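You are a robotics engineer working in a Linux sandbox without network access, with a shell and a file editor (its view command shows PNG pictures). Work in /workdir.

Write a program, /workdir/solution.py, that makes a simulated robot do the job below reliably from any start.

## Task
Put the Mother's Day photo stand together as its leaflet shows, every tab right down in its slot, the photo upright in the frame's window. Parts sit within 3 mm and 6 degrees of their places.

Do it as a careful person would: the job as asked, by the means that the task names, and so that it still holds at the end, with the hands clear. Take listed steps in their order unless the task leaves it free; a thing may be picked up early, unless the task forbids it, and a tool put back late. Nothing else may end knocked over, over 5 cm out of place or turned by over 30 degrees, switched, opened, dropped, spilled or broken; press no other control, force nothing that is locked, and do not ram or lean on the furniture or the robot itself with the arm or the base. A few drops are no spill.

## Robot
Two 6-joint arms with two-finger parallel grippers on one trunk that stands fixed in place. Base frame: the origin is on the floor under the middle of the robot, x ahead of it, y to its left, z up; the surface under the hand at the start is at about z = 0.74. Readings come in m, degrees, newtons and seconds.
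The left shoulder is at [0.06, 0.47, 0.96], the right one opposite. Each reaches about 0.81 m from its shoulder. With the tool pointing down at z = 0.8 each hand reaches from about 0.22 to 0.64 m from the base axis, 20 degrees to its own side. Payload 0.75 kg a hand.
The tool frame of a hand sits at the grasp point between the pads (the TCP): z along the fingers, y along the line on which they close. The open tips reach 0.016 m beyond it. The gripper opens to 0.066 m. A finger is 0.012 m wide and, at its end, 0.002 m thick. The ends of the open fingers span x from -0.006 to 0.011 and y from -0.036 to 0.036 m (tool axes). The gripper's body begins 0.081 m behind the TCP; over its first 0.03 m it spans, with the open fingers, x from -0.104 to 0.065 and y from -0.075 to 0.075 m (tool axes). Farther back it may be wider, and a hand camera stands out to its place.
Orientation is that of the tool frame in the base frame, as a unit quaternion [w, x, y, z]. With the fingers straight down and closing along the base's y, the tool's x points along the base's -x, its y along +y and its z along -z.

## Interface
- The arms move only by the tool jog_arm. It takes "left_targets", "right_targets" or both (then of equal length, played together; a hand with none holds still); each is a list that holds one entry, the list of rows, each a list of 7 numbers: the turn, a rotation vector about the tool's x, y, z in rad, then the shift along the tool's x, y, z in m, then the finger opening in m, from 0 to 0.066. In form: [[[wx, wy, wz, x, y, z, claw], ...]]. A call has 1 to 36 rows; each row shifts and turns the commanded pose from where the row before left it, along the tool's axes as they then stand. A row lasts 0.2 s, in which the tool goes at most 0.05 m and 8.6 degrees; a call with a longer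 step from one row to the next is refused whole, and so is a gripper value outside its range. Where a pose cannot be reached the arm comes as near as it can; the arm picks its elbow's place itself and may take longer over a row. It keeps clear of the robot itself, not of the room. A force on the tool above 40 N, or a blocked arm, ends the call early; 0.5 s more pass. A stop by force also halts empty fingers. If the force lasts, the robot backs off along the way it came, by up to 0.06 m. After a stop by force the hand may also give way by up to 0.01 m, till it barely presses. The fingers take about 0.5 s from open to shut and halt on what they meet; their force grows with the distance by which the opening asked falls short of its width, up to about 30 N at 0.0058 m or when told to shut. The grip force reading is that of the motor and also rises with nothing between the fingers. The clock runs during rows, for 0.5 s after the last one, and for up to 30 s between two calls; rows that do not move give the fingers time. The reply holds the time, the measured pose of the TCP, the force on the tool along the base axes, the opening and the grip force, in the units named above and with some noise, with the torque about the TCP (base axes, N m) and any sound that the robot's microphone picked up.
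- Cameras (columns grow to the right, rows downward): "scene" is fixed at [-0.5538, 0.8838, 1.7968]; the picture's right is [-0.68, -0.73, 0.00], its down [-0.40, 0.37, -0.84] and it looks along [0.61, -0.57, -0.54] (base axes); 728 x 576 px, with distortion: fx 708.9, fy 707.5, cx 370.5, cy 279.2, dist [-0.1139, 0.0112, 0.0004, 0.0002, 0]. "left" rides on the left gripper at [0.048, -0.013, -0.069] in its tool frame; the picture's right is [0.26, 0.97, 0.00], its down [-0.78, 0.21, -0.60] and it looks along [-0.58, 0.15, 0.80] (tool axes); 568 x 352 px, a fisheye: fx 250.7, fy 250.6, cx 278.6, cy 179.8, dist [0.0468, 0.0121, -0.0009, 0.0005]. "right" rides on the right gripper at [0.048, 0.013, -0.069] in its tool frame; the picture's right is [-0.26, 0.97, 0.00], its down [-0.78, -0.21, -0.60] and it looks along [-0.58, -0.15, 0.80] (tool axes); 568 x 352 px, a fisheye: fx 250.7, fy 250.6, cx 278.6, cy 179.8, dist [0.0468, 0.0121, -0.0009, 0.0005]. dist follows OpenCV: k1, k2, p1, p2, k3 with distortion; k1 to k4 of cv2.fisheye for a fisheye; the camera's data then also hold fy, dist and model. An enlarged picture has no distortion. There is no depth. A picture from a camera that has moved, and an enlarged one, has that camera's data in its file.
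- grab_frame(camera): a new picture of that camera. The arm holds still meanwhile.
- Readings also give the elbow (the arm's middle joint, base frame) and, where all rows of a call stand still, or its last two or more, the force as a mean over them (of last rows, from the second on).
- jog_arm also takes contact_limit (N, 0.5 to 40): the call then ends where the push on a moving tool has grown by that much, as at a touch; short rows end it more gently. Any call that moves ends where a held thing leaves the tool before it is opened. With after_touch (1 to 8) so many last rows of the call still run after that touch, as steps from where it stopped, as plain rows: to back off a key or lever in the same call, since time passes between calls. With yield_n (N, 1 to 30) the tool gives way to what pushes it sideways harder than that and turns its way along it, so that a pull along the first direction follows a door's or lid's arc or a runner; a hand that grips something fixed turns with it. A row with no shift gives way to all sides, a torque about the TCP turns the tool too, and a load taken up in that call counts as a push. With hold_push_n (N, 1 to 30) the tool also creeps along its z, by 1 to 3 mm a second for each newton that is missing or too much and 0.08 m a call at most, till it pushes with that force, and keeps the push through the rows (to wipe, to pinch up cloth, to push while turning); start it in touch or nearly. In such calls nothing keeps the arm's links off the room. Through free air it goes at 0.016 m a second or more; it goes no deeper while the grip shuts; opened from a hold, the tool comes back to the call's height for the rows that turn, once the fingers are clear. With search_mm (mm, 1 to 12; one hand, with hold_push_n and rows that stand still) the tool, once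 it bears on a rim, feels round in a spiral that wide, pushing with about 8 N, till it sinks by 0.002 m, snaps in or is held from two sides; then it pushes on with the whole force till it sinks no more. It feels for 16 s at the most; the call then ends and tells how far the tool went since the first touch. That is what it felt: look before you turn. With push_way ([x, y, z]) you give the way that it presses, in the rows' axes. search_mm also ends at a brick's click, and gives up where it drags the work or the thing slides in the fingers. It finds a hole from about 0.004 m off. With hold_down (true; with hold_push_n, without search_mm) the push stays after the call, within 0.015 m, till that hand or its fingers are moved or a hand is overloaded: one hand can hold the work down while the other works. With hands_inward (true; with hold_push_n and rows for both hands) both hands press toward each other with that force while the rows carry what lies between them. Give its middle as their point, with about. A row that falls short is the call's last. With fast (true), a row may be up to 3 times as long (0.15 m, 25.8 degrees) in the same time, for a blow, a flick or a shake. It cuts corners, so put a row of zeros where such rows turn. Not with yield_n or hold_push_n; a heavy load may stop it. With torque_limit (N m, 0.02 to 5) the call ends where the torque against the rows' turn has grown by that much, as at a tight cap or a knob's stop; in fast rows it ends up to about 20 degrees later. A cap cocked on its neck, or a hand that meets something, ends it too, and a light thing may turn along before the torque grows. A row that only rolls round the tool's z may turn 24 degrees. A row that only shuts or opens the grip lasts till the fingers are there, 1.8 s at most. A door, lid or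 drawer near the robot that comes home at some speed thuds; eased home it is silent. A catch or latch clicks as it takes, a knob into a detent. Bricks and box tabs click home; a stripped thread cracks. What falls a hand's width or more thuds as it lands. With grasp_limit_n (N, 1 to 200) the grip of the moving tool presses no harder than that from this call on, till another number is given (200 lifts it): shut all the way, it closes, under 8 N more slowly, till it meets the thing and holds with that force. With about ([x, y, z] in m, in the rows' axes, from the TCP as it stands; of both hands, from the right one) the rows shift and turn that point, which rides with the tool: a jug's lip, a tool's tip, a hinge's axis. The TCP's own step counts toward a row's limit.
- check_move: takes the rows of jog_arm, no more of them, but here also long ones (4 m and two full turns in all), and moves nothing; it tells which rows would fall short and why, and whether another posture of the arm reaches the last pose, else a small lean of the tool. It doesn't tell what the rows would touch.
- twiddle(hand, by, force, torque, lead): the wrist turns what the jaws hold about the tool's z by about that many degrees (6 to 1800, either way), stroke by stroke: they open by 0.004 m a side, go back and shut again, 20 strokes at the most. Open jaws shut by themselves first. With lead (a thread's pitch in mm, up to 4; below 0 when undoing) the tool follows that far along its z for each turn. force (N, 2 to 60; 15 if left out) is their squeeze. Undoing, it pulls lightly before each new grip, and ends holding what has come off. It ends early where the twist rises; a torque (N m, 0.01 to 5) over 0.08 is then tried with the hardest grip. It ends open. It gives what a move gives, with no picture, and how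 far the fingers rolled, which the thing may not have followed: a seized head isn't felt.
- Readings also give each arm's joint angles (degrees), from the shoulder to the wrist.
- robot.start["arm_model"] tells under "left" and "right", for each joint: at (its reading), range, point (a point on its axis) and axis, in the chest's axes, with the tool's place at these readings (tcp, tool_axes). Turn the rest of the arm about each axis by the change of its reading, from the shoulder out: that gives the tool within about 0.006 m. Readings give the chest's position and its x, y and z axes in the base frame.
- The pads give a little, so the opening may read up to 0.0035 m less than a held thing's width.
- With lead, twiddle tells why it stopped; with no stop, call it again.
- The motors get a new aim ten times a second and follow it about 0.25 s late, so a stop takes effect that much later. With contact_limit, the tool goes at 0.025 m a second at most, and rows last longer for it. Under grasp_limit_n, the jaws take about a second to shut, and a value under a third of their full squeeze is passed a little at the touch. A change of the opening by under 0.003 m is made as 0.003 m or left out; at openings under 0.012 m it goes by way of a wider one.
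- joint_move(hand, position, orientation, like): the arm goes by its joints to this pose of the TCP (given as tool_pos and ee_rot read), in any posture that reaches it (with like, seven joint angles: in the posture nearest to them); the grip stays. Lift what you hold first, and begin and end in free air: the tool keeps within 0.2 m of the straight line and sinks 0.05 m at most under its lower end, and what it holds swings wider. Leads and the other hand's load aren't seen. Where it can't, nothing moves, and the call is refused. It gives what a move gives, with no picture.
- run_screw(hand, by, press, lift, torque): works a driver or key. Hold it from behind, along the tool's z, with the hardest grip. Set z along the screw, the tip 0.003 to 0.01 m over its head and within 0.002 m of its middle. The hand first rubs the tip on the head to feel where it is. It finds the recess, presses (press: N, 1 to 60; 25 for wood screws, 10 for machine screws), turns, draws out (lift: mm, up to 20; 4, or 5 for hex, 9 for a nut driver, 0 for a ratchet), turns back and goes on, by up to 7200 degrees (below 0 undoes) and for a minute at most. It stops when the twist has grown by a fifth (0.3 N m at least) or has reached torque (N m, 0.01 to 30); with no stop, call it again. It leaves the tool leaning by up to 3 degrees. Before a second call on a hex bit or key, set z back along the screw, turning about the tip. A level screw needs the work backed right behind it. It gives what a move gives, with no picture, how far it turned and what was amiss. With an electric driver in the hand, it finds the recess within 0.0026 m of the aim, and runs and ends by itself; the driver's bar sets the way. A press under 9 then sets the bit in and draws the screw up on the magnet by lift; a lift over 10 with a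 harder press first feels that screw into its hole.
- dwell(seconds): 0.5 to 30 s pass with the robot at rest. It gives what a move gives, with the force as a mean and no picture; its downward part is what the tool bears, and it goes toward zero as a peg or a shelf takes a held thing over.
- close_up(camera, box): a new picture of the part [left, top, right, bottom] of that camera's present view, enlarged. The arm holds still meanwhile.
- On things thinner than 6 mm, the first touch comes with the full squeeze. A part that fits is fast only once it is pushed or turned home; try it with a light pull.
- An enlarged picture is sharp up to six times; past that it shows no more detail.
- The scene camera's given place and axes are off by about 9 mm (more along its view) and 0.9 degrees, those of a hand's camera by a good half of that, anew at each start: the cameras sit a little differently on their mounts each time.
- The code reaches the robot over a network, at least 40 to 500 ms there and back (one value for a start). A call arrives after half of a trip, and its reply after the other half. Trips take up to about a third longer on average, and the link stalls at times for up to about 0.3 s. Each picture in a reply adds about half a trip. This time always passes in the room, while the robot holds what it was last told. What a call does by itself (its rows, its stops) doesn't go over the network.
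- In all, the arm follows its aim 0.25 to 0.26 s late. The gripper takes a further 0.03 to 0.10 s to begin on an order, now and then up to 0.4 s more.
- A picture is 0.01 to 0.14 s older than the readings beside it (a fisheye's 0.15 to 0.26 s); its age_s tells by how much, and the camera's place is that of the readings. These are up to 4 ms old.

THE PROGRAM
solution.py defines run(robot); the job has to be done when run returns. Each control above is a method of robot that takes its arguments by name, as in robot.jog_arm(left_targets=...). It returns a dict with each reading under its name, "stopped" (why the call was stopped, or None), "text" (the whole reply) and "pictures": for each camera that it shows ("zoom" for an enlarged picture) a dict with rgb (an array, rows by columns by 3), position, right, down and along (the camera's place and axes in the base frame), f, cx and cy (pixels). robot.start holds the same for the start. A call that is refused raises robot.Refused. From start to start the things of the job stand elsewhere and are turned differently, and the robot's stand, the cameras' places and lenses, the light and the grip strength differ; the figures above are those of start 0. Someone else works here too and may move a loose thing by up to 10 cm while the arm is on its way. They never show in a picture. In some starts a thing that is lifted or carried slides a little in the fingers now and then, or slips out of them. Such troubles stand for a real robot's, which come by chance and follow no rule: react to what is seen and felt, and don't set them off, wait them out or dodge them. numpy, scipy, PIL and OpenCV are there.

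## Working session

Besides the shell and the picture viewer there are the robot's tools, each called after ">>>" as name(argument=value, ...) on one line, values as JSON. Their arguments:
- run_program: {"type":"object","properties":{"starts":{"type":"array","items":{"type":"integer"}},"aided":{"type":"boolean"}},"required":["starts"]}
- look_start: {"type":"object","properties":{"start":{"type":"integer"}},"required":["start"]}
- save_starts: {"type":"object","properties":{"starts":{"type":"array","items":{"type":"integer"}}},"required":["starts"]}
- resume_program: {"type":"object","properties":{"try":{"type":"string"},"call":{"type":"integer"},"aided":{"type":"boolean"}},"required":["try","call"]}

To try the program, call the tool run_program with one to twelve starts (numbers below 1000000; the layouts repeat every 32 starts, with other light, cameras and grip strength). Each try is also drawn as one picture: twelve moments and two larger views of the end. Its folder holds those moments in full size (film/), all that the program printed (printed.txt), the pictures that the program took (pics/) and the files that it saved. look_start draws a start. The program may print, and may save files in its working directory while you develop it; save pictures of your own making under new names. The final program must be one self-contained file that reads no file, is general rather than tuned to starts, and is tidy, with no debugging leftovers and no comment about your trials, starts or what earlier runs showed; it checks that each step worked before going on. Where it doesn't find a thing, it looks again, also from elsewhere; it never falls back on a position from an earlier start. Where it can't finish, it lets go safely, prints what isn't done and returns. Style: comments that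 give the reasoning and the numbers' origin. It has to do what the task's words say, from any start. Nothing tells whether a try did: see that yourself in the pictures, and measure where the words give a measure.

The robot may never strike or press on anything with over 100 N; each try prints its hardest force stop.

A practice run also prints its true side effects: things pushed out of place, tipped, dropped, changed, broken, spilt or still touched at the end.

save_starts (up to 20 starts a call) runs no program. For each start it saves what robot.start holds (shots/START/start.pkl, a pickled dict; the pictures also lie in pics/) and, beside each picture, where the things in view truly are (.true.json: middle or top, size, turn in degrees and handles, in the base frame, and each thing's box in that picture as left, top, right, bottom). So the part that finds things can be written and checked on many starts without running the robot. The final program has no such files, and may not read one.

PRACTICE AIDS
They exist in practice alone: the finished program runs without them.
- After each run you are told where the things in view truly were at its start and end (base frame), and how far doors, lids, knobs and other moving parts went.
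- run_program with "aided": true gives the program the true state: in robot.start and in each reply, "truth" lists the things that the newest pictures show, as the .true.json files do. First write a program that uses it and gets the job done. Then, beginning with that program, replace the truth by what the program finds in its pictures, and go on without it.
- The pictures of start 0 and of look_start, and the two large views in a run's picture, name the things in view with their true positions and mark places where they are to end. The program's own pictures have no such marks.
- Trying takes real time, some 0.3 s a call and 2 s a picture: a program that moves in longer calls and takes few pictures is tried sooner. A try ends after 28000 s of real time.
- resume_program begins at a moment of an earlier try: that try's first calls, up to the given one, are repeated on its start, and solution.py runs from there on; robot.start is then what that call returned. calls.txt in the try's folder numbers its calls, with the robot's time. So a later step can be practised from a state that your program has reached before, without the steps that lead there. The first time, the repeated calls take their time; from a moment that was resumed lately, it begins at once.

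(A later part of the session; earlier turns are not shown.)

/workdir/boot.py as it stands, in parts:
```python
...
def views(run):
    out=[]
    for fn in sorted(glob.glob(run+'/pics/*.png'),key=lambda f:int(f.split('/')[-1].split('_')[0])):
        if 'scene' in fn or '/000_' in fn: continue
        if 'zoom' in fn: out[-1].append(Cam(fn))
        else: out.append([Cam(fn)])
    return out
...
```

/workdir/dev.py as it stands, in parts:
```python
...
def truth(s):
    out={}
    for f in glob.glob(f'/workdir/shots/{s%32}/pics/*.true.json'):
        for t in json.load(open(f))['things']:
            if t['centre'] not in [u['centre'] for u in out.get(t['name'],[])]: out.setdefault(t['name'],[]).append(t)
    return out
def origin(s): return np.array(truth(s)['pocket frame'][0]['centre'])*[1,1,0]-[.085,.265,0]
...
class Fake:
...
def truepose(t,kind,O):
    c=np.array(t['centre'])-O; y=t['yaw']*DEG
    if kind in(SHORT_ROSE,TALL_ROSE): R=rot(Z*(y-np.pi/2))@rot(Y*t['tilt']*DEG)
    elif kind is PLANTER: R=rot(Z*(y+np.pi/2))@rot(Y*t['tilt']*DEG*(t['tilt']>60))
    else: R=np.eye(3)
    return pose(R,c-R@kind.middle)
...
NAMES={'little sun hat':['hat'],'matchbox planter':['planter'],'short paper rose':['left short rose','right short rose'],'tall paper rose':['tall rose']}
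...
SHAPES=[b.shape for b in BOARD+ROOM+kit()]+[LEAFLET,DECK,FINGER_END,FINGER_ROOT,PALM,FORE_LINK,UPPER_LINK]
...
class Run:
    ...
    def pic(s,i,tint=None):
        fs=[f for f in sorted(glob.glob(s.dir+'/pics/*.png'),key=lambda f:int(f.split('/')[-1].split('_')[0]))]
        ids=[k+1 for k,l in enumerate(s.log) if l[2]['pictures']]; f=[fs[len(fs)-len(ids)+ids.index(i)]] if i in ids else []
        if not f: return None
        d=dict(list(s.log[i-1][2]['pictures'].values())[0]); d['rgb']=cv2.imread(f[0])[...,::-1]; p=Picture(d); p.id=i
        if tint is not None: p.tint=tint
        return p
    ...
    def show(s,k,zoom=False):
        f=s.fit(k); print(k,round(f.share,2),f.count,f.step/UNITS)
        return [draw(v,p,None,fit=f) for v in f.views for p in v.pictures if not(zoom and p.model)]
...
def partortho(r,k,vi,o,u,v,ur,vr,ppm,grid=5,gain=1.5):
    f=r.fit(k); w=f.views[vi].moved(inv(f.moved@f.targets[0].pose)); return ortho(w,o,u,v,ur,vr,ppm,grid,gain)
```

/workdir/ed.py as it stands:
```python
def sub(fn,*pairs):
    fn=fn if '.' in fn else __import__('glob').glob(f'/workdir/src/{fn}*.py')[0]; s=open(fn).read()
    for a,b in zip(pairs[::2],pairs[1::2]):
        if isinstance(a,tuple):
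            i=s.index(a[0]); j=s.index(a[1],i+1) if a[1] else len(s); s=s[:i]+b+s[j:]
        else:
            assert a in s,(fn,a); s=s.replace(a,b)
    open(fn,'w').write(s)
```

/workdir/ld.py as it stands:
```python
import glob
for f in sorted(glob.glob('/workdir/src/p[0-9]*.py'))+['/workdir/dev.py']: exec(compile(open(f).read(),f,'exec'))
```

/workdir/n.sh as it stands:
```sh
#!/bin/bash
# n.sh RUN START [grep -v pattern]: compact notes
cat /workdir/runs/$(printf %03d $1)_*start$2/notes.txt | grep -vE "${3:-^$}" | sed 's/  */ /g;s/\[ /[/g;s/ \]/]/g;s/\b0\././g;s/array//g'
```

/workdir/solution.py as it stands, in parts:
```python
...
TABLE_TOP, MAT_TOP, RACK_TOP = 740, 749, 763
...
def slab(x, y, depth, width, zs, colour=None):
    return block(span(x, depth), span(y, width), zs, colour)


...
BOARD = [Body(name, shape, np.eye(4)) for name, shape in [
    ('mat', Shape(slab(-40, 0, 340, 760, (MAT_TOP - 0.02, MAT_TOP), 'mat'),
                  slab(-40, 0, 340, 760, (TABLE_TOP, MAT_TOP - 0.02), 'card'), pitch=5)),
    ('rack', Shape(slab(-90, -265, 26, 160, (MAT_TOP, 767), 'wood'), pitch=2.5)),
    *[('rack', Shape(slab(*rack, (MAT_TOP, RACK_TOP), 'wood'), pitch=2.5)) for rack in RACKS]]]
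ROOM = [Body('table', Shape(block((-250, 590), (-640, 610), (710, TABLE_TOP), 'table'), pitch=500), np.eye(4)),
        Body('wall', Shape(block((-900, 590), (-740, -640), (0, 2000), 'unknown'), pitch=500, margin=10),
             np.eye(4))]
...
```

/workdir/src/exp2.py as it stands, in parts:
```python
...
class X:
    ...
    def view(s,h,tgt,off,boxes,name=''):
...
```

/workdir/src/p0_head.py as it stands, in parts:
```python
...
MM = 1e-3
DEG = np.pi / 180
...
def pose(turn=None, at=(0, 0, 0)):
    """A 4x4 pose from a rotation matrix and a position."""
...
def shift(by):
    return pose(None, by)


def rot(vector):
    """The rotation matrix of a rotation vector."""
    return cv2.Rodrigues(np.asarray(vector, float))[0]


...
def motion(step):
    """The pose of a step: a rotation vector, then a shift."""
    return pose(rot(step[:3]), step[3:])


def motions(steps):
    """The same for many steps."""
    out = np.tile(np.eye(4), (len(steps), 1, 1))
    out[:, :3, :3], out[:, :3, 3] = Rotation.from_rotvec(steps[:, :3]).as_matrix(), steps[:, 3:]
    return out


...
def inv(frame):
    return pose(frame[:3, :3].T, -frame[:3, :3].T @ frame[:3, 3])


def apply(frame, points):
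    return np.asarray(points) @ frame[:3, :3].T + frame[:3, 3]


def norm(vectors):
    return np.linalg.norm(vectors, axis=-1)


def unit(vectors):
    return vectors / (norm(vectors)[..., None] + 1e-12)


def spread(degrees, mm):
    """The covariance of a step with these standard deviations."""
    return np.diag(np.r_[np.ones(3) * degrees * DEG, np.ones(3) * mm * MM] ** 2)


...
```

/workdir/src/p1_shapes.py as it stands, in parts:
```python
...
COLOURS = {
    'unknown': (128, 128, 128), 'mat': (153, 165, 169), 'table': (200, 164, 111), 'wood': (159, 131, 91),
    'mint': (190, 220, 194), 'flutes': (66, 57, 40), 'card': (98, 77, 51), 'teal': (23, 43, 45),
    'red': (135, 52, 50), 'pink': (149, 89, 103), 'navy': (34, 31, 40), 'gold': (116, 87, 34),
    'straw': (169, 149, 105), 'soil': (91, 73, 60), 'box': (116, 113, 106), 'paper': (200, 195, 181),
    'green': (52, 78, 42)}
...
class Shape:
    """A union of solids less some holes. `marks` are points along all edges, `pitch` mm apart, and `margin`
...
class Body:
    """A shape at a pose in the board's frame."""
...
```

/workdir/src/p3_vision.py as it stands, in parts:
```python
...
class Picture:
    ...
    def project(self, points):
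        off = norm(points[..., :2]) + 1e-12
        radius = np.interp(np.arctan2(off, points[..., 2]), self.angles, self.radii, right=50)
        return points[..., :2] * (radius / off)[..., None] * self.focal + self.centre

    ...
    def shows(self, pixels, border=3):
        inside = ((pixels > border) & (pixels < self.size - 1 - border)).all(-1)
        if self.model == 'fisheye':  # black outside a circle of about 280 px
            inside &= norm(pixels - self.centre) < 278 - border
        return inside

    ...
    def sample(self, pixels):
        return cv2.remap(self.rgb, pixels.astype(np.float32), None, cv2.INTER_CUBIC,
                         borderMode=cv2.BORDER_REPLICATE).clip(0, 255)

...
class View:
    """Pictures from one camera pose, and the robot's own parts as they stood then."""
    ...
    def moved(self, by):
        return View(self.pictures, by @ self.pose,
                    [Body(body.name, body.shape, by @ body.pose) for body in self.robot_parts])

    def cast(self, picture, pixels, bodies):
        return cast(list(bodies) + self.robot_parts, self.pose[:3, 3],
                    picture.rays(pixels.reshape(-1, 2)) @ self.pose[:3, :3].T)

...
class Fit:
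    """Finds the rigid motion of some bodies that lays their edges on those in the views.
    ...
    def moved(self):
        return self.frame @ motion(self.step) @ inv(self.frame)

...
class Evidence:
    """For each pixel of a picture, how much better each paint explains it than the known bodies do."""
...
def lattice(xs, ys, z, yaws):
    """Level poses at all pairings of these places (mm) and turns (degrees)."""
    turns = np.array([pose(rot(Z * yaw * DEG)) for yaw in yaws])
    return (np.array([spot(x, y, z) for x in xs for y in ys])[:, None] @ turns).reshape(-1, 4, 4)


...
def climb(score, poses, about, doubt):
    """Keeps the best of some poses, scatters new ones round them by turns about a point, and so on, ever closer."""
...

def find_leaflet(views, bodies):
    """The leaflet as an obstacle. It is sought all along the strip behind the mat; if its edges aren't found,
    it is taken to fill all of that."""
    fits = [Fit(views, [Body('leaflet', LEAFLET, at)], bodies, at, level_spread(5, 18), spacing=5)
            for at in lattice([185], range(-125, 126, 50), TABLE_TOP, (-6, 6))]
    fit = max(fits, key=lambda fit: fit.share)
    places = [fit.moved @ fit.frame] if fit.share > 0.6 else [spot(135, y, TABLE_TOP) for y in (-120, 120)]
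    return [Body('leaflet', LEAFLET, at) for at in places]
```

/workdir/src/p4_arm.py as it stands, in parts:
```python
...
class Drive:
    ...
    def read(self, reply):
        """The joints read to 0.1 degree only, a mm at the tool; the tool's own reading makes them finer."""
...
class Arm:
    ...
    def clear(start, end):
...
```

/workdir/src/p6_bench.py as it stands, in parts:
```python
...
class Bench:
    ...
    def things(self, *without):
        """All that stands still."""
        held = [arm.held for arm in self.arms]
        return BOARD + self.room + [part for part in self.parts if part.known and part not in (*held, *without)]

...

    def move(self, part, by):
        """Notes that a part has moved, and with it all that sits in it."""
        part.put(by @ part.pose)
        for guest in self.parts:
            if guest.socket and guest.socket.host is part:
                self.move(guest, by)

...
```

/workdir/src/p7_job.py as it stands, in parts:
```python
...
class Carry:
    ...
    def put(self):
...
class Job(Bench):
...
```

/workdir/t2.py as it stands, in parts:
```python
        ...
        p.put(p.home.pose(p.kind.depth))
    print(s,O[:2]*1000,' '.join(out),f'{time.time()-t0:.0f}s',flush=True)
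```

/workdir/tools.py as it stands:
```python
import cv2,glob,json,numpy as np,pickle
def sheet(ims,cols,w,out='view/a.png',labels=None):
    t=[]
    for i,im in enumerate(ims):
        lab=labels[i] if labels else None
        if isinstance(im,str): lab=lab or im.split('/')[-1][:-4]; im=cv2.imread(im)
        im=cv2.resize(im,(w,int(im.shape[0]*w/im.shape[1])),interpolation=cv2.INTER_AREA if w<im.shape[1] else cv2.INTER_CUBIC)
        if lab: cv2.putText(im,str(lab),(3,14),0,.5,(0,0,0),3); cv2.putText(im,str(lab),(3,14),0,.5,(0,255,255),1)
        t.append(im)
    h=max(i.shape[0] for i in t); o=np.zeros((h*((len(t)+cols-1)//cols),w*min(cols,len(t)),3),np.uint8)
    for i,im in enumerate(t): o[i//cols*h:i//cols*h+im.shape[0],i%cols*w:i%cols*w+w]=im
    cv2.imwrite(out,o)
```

View /workdir/view/a.png

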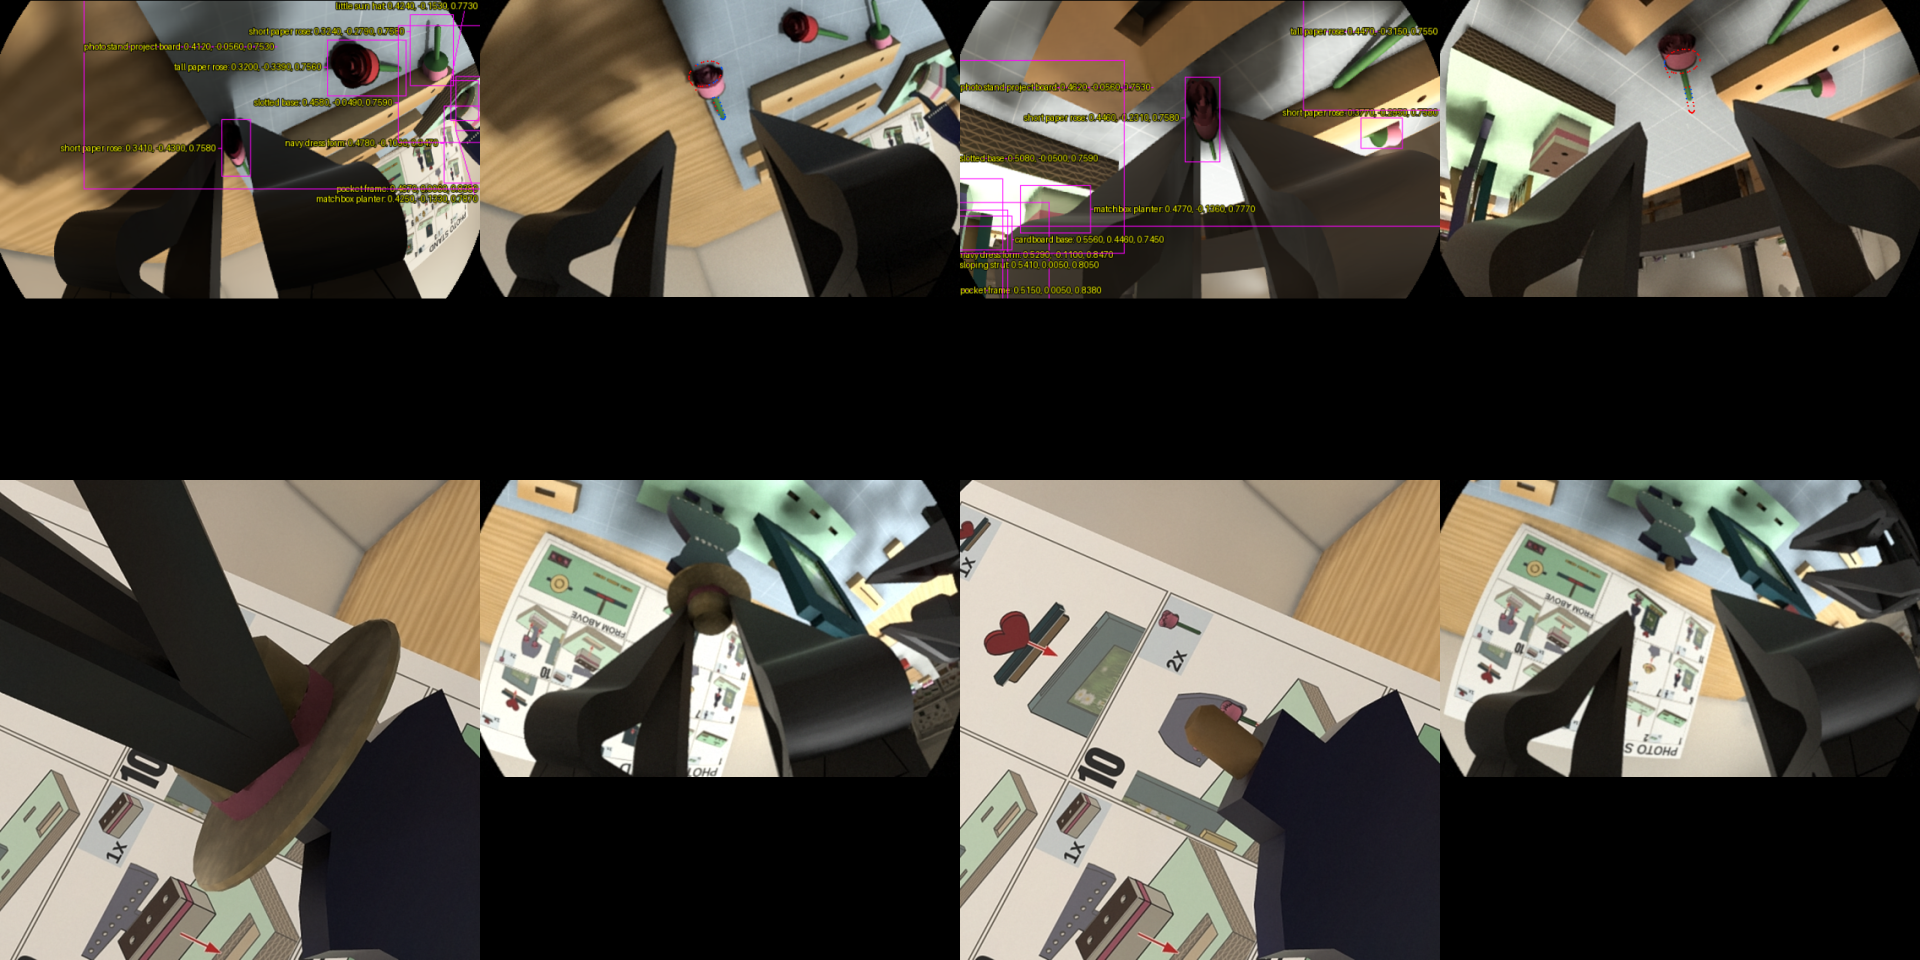

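```bash
cd /workdir && python3 - <<'E'
exec(open('/workdir/ld.py').read())
r=Run('18.7')
for i in range(286,292):
    o=r.log[i][2]; k=r.log[i][1]; print(i+1,o['t'],o['right_width'],o['right_grip_force'],o['right_tool_pos'],o['right_ft_force'],[(len(v[0]),v[0][-1][-1]) for a,v in k.items() if 'targets' in a])
for n in ('18.14','18.30'):
  r=Run(n); last=0
  for l in r.log:
    t=[np.array(t['centre'])*1000 for t in l[2].get('truth') or [] if 'short' in t['name']]
    if len(t)==2 and l[2]['t']>last+90: last=l[2]['t']; print(last,*t,end='; ')
  print()
E
python3 - <<'E'
from ed import sub
sub('p3',"def find_leaflet(",'''def sightings(kind, evidence, bodies, places):
    """Poses in which a part of this kind shows, each with a merit. Its main colour is sought over the places
    first; where that shows, the whole part is turned and shifted till its colours and then its edges fit."""
    points, _, paints = kind.shape.skin
    main = np.bincount(paints).argmax()
    heart = points[paints == main].mean(0)
    blob = Shape(slab(0, 0, 12, 12, (2, 14), list(COLOURS)[main]), pitch=4)
    warmth = np.array([seen.score(blob, places) for seen in evidence])
    total, found = warmth.sum(0), []
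    turns = np.r_[motions(np.c_[Rotation.random(500, random_state=0).as_rotvec(), np.zeros((500, 3))]),
                  [pose(rot(Z * yaw * DEG) @ rest[:3, :3]) for rest in kind.rests for yaw in range(0, 360, 10)]]
    while total.max() > 0 and len(found) < 6:
        index = total.argmax()
        place = places[index, :3, 3] + Z * 0.011
        total[norm(places[:, :2, 3] - place[:2]) < 0.025] = 0
        best = [evidence[i] for i in np.argsort([norm(seen.view.pose[:3, 3] - place) for seen in evidence])
                if warmth[i, index]][:7]

        def score(poses):
            return sum(seen.score(kind.shape, poses) for seen in best) / (len(best) + 1)

        at = climb(score, shift(place) @ turns @ shift(-heart), heart, spread(15, 5))
        for doubt in spread(6, 2), spread(3, 1):
            fit = Fit([seen.view for seen in best], [Body('part', kind.shape, at)], bodies, at @ shift(heart), doubt, 3)
            at = fit.moved @ at
        found.append((fit.found / (fit.count + 20) * score(at[None])[0], at))
        note('  sighting', list(COLOURS)[main], apply(at, kind.middle) / MM, len(best), fit.share, fit.count, score(at[None])[0])  #D
    return found


def find_leaflet(''')
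sub('p6',"    def move(self, part, by):",'''    def find(self, parts, views):
        """Seeks the parts all over the table in these views. The likeliest sighting is given out first, so that
        no part is taken for another."""
        bodies = self.things()
        evidence = [Evidence(view, view.pictures[0], bodies) for view in views]
        places = lattice(range(-250, 300, 8), range(-620, 600, 8), 0, [0])
        above = Z * 8  # so high that the rays are as good as plumb
        rays = unit(places[:, :3, 3] + Z * MAT_TOP * MM - above)
        places[:, :3, 3] = above + rays * cast(BOARD + ROOM[:1] + [self.base], above, rays)[0][:, None]
        found = [(*sighting, kind) for kind in dict.fromkeys(part.kind for part in parts)
                 for sighting in sightings(kind, evidence, bodies, places)]
        for merit, at, kind in sorted(found, key=lambda sighting: -sighting[0]):
            missing = [part for part in parts if part.kind is kind and not part.known]
            if missing and merit > 0.25 and all(norm(part.middle - apply(at, kind.middle)) > 0.014
                                                for part in self.parts if part.known):
                missing[0].put(at)
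                missing[0].known = True

    def move(self, part, by):''')
E
cat >> dev.py <<'E'
def survey_views(r):
    """views of the first looks of a run, at their fitted poses, and the truth seen then"""
    out={}
    for f in r.fits:
        if f['targets'][0][0]=='mat' and f['call']>0:
            ps,T,rp=f['views'][0]
            if ps[0][0] not in out and len(out)==18: break
            out[ps[0][0]]=(ps[0],inv(f['frame']@motion(f['step'])@inv(f['frame']))@T,rp,f)
    V=[View([r.pic(*p)],T,[Body(n,SHAPES[i],B) for n,i,B in rp]) for p,T,rp,f in out.values()]
    tr={}
    for i in out:
        for t in r.log[i-1][2].get('truth') or []:
            tr[t['name']]=[u for u in tr.get(t['name'],[]) if norm(np.subtract(t['centre'],u['centre']))>.012]+[t]
    room=[Body(n,SHAPES[i],B) for n,i,B in list(out.values())[-1][3]['others'] if n in('table','wall','deck','leaflet')]
    return V,tr,room
E
cat > t5.py <<'E'
exec(open('/workdir/ld.py').read())
import sys
N=[]
def note(*a): N.append(' '.join(f'{x:.2f}' if isinstance(x,(float,np.floating)) else str(x.round().astype(int)) if isinstance(x,np.ndarray) else str(x) for x in a[1:]))
for n in sys.argv[1:]:
    r=Run(n); s=int(n.split('.')[1]); V,tr,room=survey_views(r); j=Job(Fake(s%32)); j.room=room; t0=time.time(); N.clear()
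    L=[p for p in j.parts if not p.known]; j.find(L,V); out=[]
    for nm,l in NAMES.items():
        for p in L:
            if p.name in l:
                t=min(tr.get(nm) or truth(s)[nm],key=lambda t:norm(t['centre']-origin(s)-p.middle))
                out.append(f"{p.name[:5]} {norm(t['centre']-origin(s)-p.middle)*1000:.1f} t{np.arccos(p.pose[2,2])/DEG:.0f}/{t['tilt']}" if p.known else p.name+' MISSING')
    print(n,' | '.join(out),f'{time.time()-t0:.0f}s')
    if os.environ.get('V'): print('   '+'; '.join(N))
E
export OMP_NUM_THREADS=1; V=1 python3 t5.py 18.0 18.2 18.7 > /tmp/o1 & V=1 python3 t5.py 18.14 18.20 18.30; wait; cat /tmp/o1
```

```text
287 721.7 0.0183 12.0 [0.4752, -0.1081, 0.9494] [1.5, 2.1, 3.8] [(2, 0.0)]
18.14 hat 0.9 t0/0 | plant 0.4 t0/0 | left  1.3 t85/86 | right 1.4 t88/86 | tall  1.3 t82/83 11s
   straw [-99 175 756] 7 0.99 571 3.75; straw [-174  434  748] 7 0.20 366 1.40; straw [-175  436  747] 7 0.21 361 1.40; straw [-190  481  741] 7 0.18 328 1.36; straw [-173  448  746] 7 0.21 342 1.40; straw [-169  420  754] 7 0.19 420 1.38; box [-18  76 779] 7 0.12 379 0.72; box [-16  75 783] 7 0.10 456 0.64; box [ 29  89 765] 7 0.19 214 0.87; box [-138   47  763] 7 0.85 508 1.57; box [-28  57 781] 7 0.05 543 0.51; box [-138   47  763] 7 0.86 528 1.73; pink [ 118 -266  757] 6 0.84 307 1.20; pink [  68 -372  757] 5 0.84 312 1.55; pink [ -90 -111  756] 7 0.61 499 0.60; red [ -99 -117  754] 7 0.85 518 1.60
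18.20 hat 1.0 t1/0 | plant 0.2 t1/0 | left  1.3 t86/86 | right 29.4 t25/86 | tall  39.2 t1/83 11s
   straw [-156  159  756] 7 0.99 616 3.53; straw [-196  -67  758] 7 0.40 407 0.45; straw [-76 515 740] 5 0.41 188 1.15; straw [-77 515 742] 4 0.31 191 1.32; straw [ -6 455 757] 4 0.36 239 1.13; straw [ 47 490 743] 4 0.15 183 1.17; box [-191  -70  763] 7 0.86 552 1.56; box [-191  -70  763] 7 0.84 573 1.51; box [-161  163  737] 7 0.13 293 0.24; box [ 106 -243  736] 7 0.19 26 0.03; box [  93 -156  744] 7 0.26 195 -0.44; box [  53 -252  737] 7 0.23 227 -0.40; pink [  76 -149  738] 7 0.79 254 1.22; pink [  41 -257  757] 7 0.80 405 1.36; pink [-183  -65  767] 7 0.08 456 -0.14; red [-206 -326  728] 7 0.62 255 0.56; red [  51 -260  735] 7 0.62 225 -0.05
18.30 hat 0.9 t0/0 | plant 0.7 t0/0 | left  1.5 t86/86 | right 1.8 t86/86 | tall  1.2 t83/83 12s
   straw [-176  -21  756] 7 0.94 553 3.72; straw [-98  54 762] 7 0.24 462 0.88; straw [-30 -78 749] 7 0.67 45 0.16; straw [-100   53  764] 7 0.26 451 0.93; straw [-216  398  755] 5 0.32 259 1.03; straw [-158  407  755] 4 0.34 226 1.27; box [-102   56  762] 7 0.92 711 2.07; box [-102   56  762] 7 0.93 710 2.07; box [-102   56  762] 7 0.93 757 2.09; box [-180  -14  738] 7 0.10 332 0.25; box [ -98 -248  735] 7 0.33 46 -0.19; box [ -55 -173  735] 7 0.17 302 -0.46; pink [ -70 -169  757] 7 0.91 522 1.46; pink [-117 -225  757] 7 0.80 444 1.35; red [ -56 -259  755] 7 0.85 434 1.31
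18.0 hat 0.5 t1/0 | plant 0.7 t0/0 | left  1.2 t88/86 | right 1.5 t87/86 | tall  0.8 t82/83 12s
   straw [-103    2  756] 7 0.96 624 4.17; straw [-163 -157  763] 7 0.27 464 0.76; straw [-23 -91 748] 7 0.76 72 0.06; straw [ 90 441 757] 7 0.34 340 0.45; straw [ 15 444 760] 7 0.52 333 0.37; straw [ 19 469 745] 6 0.48 230 0.26; box [-160 -154  763] 7 0.92 635 2.38; box [-160 -154  763] 7 0.92 636 2.49; box [-106    1  739] 7 0.12 442 0.14; box [ 97 281 773] 1 0.00 7 0.21; box [116 253 740] 3 0.22 23 0.11; box [ 96 222 761] 3 0.17 29 -0.07; pink [-139  -45  757] 7 0.85 530 1.66; pink [  35 -156  757] 7 0.85 452 1.54; pink [-176 -158  743] 7 0.18 175 0.08; pink [ 226 -198  777] 3 0.02 111 0.63; red [-125 -325  754] 7 0.82 483 1.38; red [  25 -160  756] 7 0.81 411 0.52; red [-81  -5 738] 7 0.00 261 0.01
18.2 hat 0.8 t1/0 | plant 0.5 t0/0 | left  1.1 t88/86 | right 0.9 t85/86 | tall  0.9 t82/83 9s
   straw [-104 -165  756] 7 0.99 610 3.62; straw [-140  199  771] 7 0.39 441 0.70; straw [-28 -87 747] 7 0.58 154 0.21; straw [172 451 753] 4 0.45 148 0.21; straw [-125  504  728] 5 0.00 0 0.31; straw [172 471 752] 4 0.21 117 0.22; box [-138  198  762] 7 0.94 542 2.05; box [-138  198  762] 7 0.94 542 2.10; box [-138  198  763] 7 0.95 591 2.10; box [119 537 747] 1 0.10 40 0.64; box [114 547 748] 1 0.28 32 0.60; box [ 79 526 748] 1 0.17 30 0.63; pink [-225  -28  748] 7 0.78 406 1.21; pink [  80 -368  757] 6 0.76 191 0.72; pink [-104  -54  756] 7 0.49 515 1.05; pink [ 225 -106  785] 2 0.00 7 0.43; red [-106  -65  754] 7 0.82 613 1.84
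18.7 hat 0.7 t1/0 | plant 0.1 t0/0 | left  1.6 t87/86 | right 1.5 t86/86 | tall  1.5 t83/83 12s
   straw [-117 -140  756] 7 0.97 616 3.97; straw [-164  -71  765] 7 0.34 489 0.86; straw [-121  468  742] 6 0.28 268 1.22; straw [-123  428  751] 7 0.21 308 1.00; straw [-128  431  749] 7 0.25 332 0.99; straw [-108  403  759] 7 0.30 401 0.98; box [-163  -62  763] 7 0.87 538 1.94; box [-163  -62  763] 7 0.87 576 2.25; box [-163  -62  763] 7 0.87 575 2.29; box [-124 -139  738] 7 0.11 331 0.36; box [ 113 -589  742] 1 0.11 19 1.07; box [ 187 -214  761] 7 0.34 182 0.11; pink [-141 -231  757] 7 0.76 421 1.45; pink [-114 -374  757] 6 0.75 370 1.30; pink [-161  -67  777] 7 0.10 411 0.05; red [-132 -283  754] 7 0.85 493 1.17Traceback (most recent call last):
  File "<stdin>", line 4, in <module>
KeyError: 't'
```

```bash
cd /workdir && python3 - <<'E'
exec(open('/workdir/ld.py').read())
r=Run('18.7')
for i in (286,289,290):
    o=r.log[i][2]; k=r.log[i][1]; print(i+1,o['t'],o['right_width'],o['right_grip_force'],o['right_tool_pos'],o['right_ft_force'],[(len(v[0]),v[0][-1][-1]) for a,v in k.items() if 'targets' in a])
for n in ('18.14','18.30'):
  r=Run(n); last=0;now=0
  for l in r.log:
    t=[np.array(t['centre'][:2])*1000 for t in l[2].get('truth') or [] if 'short' in t['name']]; now=l[2].get('t',now)
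    if len(t)==2 and now>last+90: last=now; print(last,*t,end='; ')
  print()
E
python3 - <<'E'
from ed import sub
sub('p3',"def sightings(",'''def buried(points):
    """How far the points lie under the mat's or the table's top."""
    over_mat = ((points > BOARD[0].low + 3 * MM) & (points < BOARD[0].high - 3 * MM))[..., :2].all(-1)
    return (np.where(over_mat, MAT_TOP, TABLE_TOP) * MM - points[..., 2]).clip(0)


def sightings(''',
"            return sum(seen.score(kind.shape, poses) for seen in best) / (len(best) + 1)\n",
"""            corners = kind.shape.corners[::3] @ poses[:, :3, :3].transpose(0, 2, 1) + poses[:, None, :3, 3]
            return (sum(seen.score(kind.shape, poses) for seen in best) / (len(best) + 1)
                    - (buried(corners).max(1) / 0.015) ** 2)
""","fit.found / (fit.count + 20) * score(at[None])[0]","(fit.found / (fit.count + 20) - 0.45) * max(score(at[None])[0], 0)")
sub('p6','merit > 0.25','merit > 0.1')
E
export OMP_NUM_THREADS=1; python3 t5.py 18.0 18.2 18.7 14.1 > /tmp/o1 & python3 t5.py 18.14 18.20 18.30 14.7; wait; cat /tmp/o1
```

```text
287 721.7 0.0183 12.0 [0.4752, -0.1081, 0.9494] [1.5, 2.1, 3.8] [(2, 0.0)]
290 724.8 0.0391 0.1 [0.4753, -0.1086, 0.9453] [0.2, 0.0, 1.0] [(4, 0.03900000000000001)]
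291 728.2 0.0389 0.0 [0.4721, -0.1135, 0.9934] [0.9, 1.5, -2.2] [(13, 0.03900000000000001)]
96.6 [ 571. -371.] [ 521. -478.]; 190.2 [ 571. -371.] [ 521. -478.]; 281.9 [ 571. -371.] [ 521. -478.]; 372.6 [ 572. -369.] [ 523. -478.]; 467.6 [ 573. -366.] [ 526. -478.]; 559.3 [ 573. -364.] [ 528. -478.]; 650.1 [ 574. -363.] [ 530. -478.]; 741.4 [ 574. -361.] [ 531. -477.]; 832.8 [ 575. -360.] [ 535. -477.]; 923.7 [ 575. -360.] [ 540. -477.]; 
90.9 [ 433. -225.] [ 384. -282.]; 187.2 [ 433. -225.] [ 384. -282.]; 279.7 [ 433. -226.] [ 384. -282.]; 374.9 [ 435. -227.] [ 383. -284.]; 466.1 [ 437. -228.] [ 382. -286.]; 559.5 [ 439. -229.] [ 381. -287.]; 652.0 [ 440. -229.] [ 380. -289.]; 745.7 [ 441. -230.] [ 380. -290.]; 836.2 [ 443. -231.] [ 379. -292.]; 927.2 [ 445. -232.] [ 378. -294.]; 
18.14 hat 1.0 t1/0 | plant 0.4 t0/0 | left  1.3 t85/86 | right 1.4 t89/86 | tall  1.3 t82/83 13s
18.20 hat 1.0 t1/0 | plant 0.1 t1/0 | left  1.3 t86/86 | right 3.2 t93/86 | tall rose MISSING 12s
18.30 hat 0.9 t0/0 | plant 0.7 t0/0 | left  1.5 t86/86 | right 1.8 t87/86 | tall  1.2 t83/83 11s
14.7 hat 0.9 t1/0 | plant 0.3 t0/0 | left  1.7 t87/86 | right 1.7 t86/86 | tall  1.5 t82/83 11s
18.0 hat 0.6 t1/0 | plant 0.7 t0/0 | left  1.1 t88/86 | right 1.5 t87/86 | tall  0.8 t82/83 13s
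18.2 hat 0.9 t1/0 | plant 0.5 t0/0 | left  1.0 t88/86 | right 1.0 t85/86 | tall  0.9 t82/83 10s
18.7 hat 0.8 t1/0 | plant 0.2 t0/0 | left  1.6 t87/86 | right 1.5 t87/86 | tall  1.5 t82/83 11s
14.1 hat 1.2 t1/0 | plant 0.4 t1/0 | left  2.0 t87/86 | right 2.7 t95/86 | tall  1.7 t85/83 12s
```

```bash
cd /workdir && cat > t6.py <<'E'
exec(open('/workdir/ld.py').read())
import sys
n=sys.argv[1]; r=Run(n); s=int(n.split('.')[1]); V,tr,room=survey_views(r); j=Job(Fake(s%32)); j.room=room
nm=[k for k in tr if sys.argv[2] in k][0]; t=tr[nm][int(sys.argv[3]) if sys.argv[3:] else 0]; part=[p for p in j.parts if p.name==NAMES[nm][0]][0]; T=truepose(t,part.kind,origin(s)); c=t['centre']-origin(s); ims=[];lab=[]
for v in sorted(V,key=lambda v:norm(v.pose[:3,3]-c)):
    p=v.pictures[0]; px=p.project(apply(inv(v.pose),c))
    if p.shows(px):
        e=Evidence(v,p,j.things()); h=50*250/norm(v.pose[:3,3]-c)/1000; g=np.stack(np.meshgrid(*[np.linspace(-h,h,200)]*2),-1)+px
        ims.append(p.sample(g)[...,::-1].astype(np.uint8)); lab.append(f'{e.score(part.shape,T[None])[0]:.2f}')
sheet(ims[:12],6,200,labels=lab); print(t)
E
V=1 python3 t5.py 18.20 | tr ';' '\n' | grep -E 'red|pink'; python3 t6.py 18.20 tall
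```

```text
 pink [ 101 -149  757] 7 0.82 338 1.19
 pink [  41 -257  757] 7 0.80 406 1.33
 pink [-185  -66  762] 7 0.07 471 -0.06
 red [-233 -337  755] 7 0.34 355 -0.01
 red [  35 -216  777] 7 0.04 356 -0.32
{'name': 'tall paper rose', 'centre': [0.322, -0.442, 0.755], 'size': [0.021, 0.021, 0.074], 'yaw': -116.0, 'tilt': 83, 'foot_top_z': [0.738, 0.773]}
```

View /workdir/view/a.png

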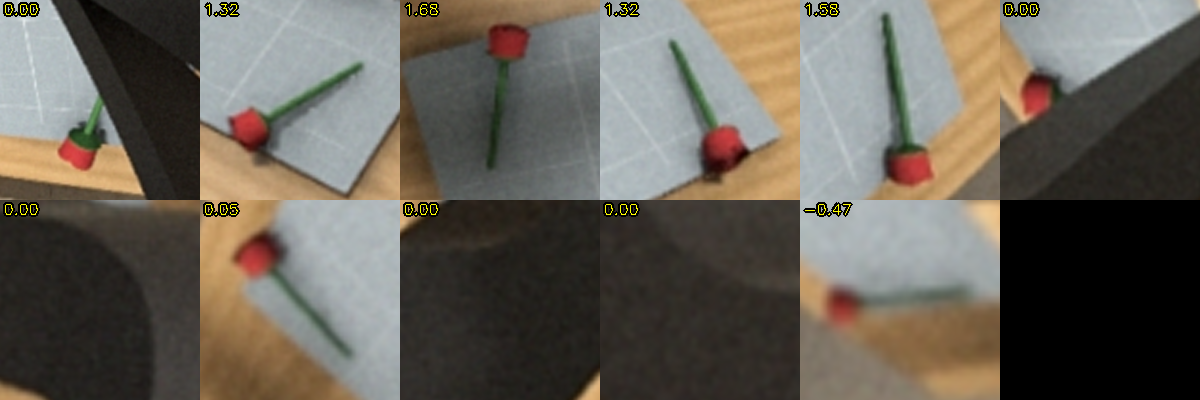

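```bash
cd /workdir && python3 - <<'E'
from ed import sub
sub('p3',"        at = climb(score, shift(place) @ turns @ shift(-heart), heart, spread(15, 5))\n",
"""        at = shift(place - heart)
        for doubt in spread(15, 6), spread(8, 3):  # a thin stem tells the turn only once the place is right
            at = climb(score, np.r_[[at], shift(apply(at, heart)) @ turns @ shift(-heart)], heart, doubt)
""","for yaw in range(0, 360, 10)]]","for yaw in range(0, 360, 4)]]")
E
export OMP_NUM_THREADS=1; python3 t5.py 18.0 18.2 14.1 > /tmp/o1 & python3 t5.py 18.14 18.20 18.30; wait; cat /tmp/o1
```

```text
18.14 hat 0.9 t1/0 | plant 0.4 t0/0 | left  1.3 t85/86 | right 1.4 t88/86 | tall  1.3 t82/83 18s
18.20 hat 1.0 t1/0 | plant 0.2 t1/0 | left  2.1 t88/86 | right 1.3 t86/86 | tall  1.3 t83/83 18s
18.30 hat 1.0 t1/0 | plant 0.7 t0/0 | left  1.5 t86/86 | right 1.8 t87/86 | tall  1.2 t83/83 17s
18.0 hat 0.5 t1/0 | plant 0.7 t0/0 | left  1.3 t88/86 | right 1.5 t87/86 | tall  0.9 t82/83 18s
18.2 hat 0.8 t0/0 | plant 0.5 t0/0 | left  1.1 t88/86 | right 1.4 t86/86 | tall  0.9 t82/83 15s
14.1 hat 1.2 t1/0 | plant 0.4 t1/0 | left  2.0 t86/86 | right 2.7 t88/86 | tall  1.8 t83/83 18s
```

```bash
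cd /workdir && ./n.sh 18 30 | grep -E 'fit[0-9]+ (planter|hat)' | head -8 | cut -c1-40 | tr '\n' ' ';  ./n.sh 18 14 | grep -E 'fit[0-9]+ (hat)' | head -3| cut -c1-40 | tr '\n' ' '; python3 - <<'E'
exec(open('/workdir/ld.py').read())
ims=[]
for n,nm,i in (('18.30','planter',1),('18.20','planter',1),('18.14','hat',1)):
    r=Run(n); k=[k for k,f in enumerate(r.fits) if f['targets'][0][0]==nm][i]; ims+=r.show(k,True)
sheet(ims,3,640)
E
```

```text
[226] fit167 hat .96 92 [-. -. -. .08 .1 [237] fit174 hat .67 344 [-1.02 -.57 -.  [243] fit180 hat .72 273 [2.17 1.22 .01  [249] fit186 hat .68 265 [.68 .35 . .43  [253] fit192 hat .89 289 [1.03 .69 . .23 [354] fit258 planter .97 93 [-. . -.41 - [368] fit264 planter .89 357 [.42 .41 -. [373] fit269 planter .87 287 [-.29 -.1 - [273] fit211 hat 1.00 62 [-. . . .19 -.0 [287] fit218 hat .82 275 [.55 1.04 -. 2. [293] fit224 hat .76 214 [.16 .47 -. .32 264 0.89 357 [ 0.42  0.41 -0.24  1.05  2.41  0.7 ]
257 0.91 410 [0.2  0.51 0.28 0.63 0.64 0.18]
218 0.82 275 [ 0.55  1.04 -0.    2.04 -0.69 -0.51]
```

View /workdir/view/a.png

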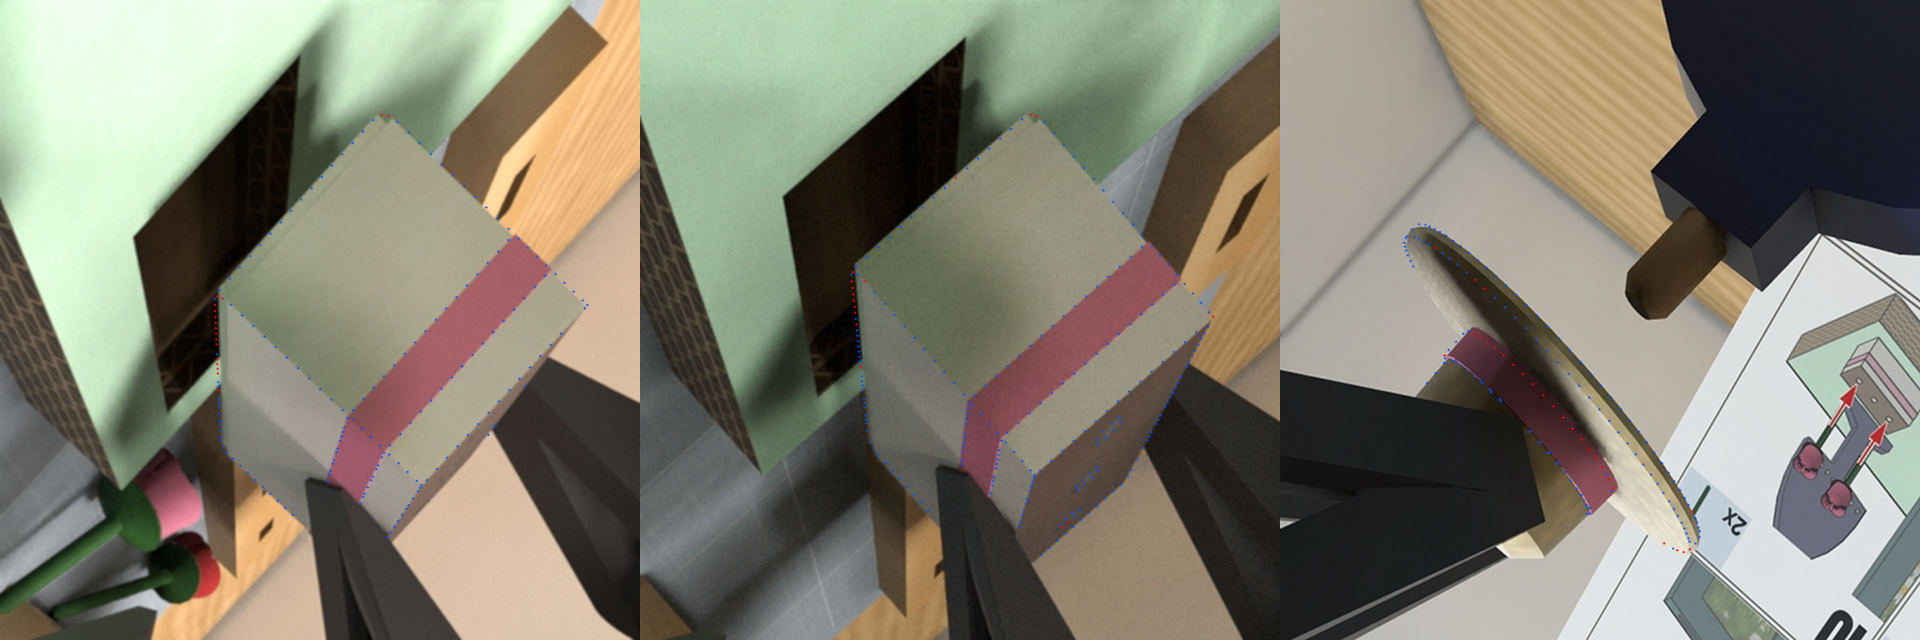

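```bash
cd /workdir && python3 - <<'E'
exec(open('/workdir/ld.py').read())
r=Run('18.30'); f=r.fit(264); T=f.moved@f.targets[0].pose; c=apply(inv(T),f.views[0].pose[:3,3]); print(c)
a=partortho(r,264,0,(0,27*np.sign(c[1]),0),X,Z,(-15,15),(-3,6),28,5,1.3)
r=Run('18.14'); f=r.fit(218); T=f.moved@f.targets[0].pose; c=apply(inv(T),f.views[0].pose[:3,3]); print(c)
b=partortho(r,218,0,(0,0,0),unit(np.cross(Z,c)),Z,(-24,24),(-5,19),17.5,2,1.5)
sheet([a,b],2,840)
E
```

```text
[-0.05  0.14  0.03]
[-0.1   0.12  0.02]
```

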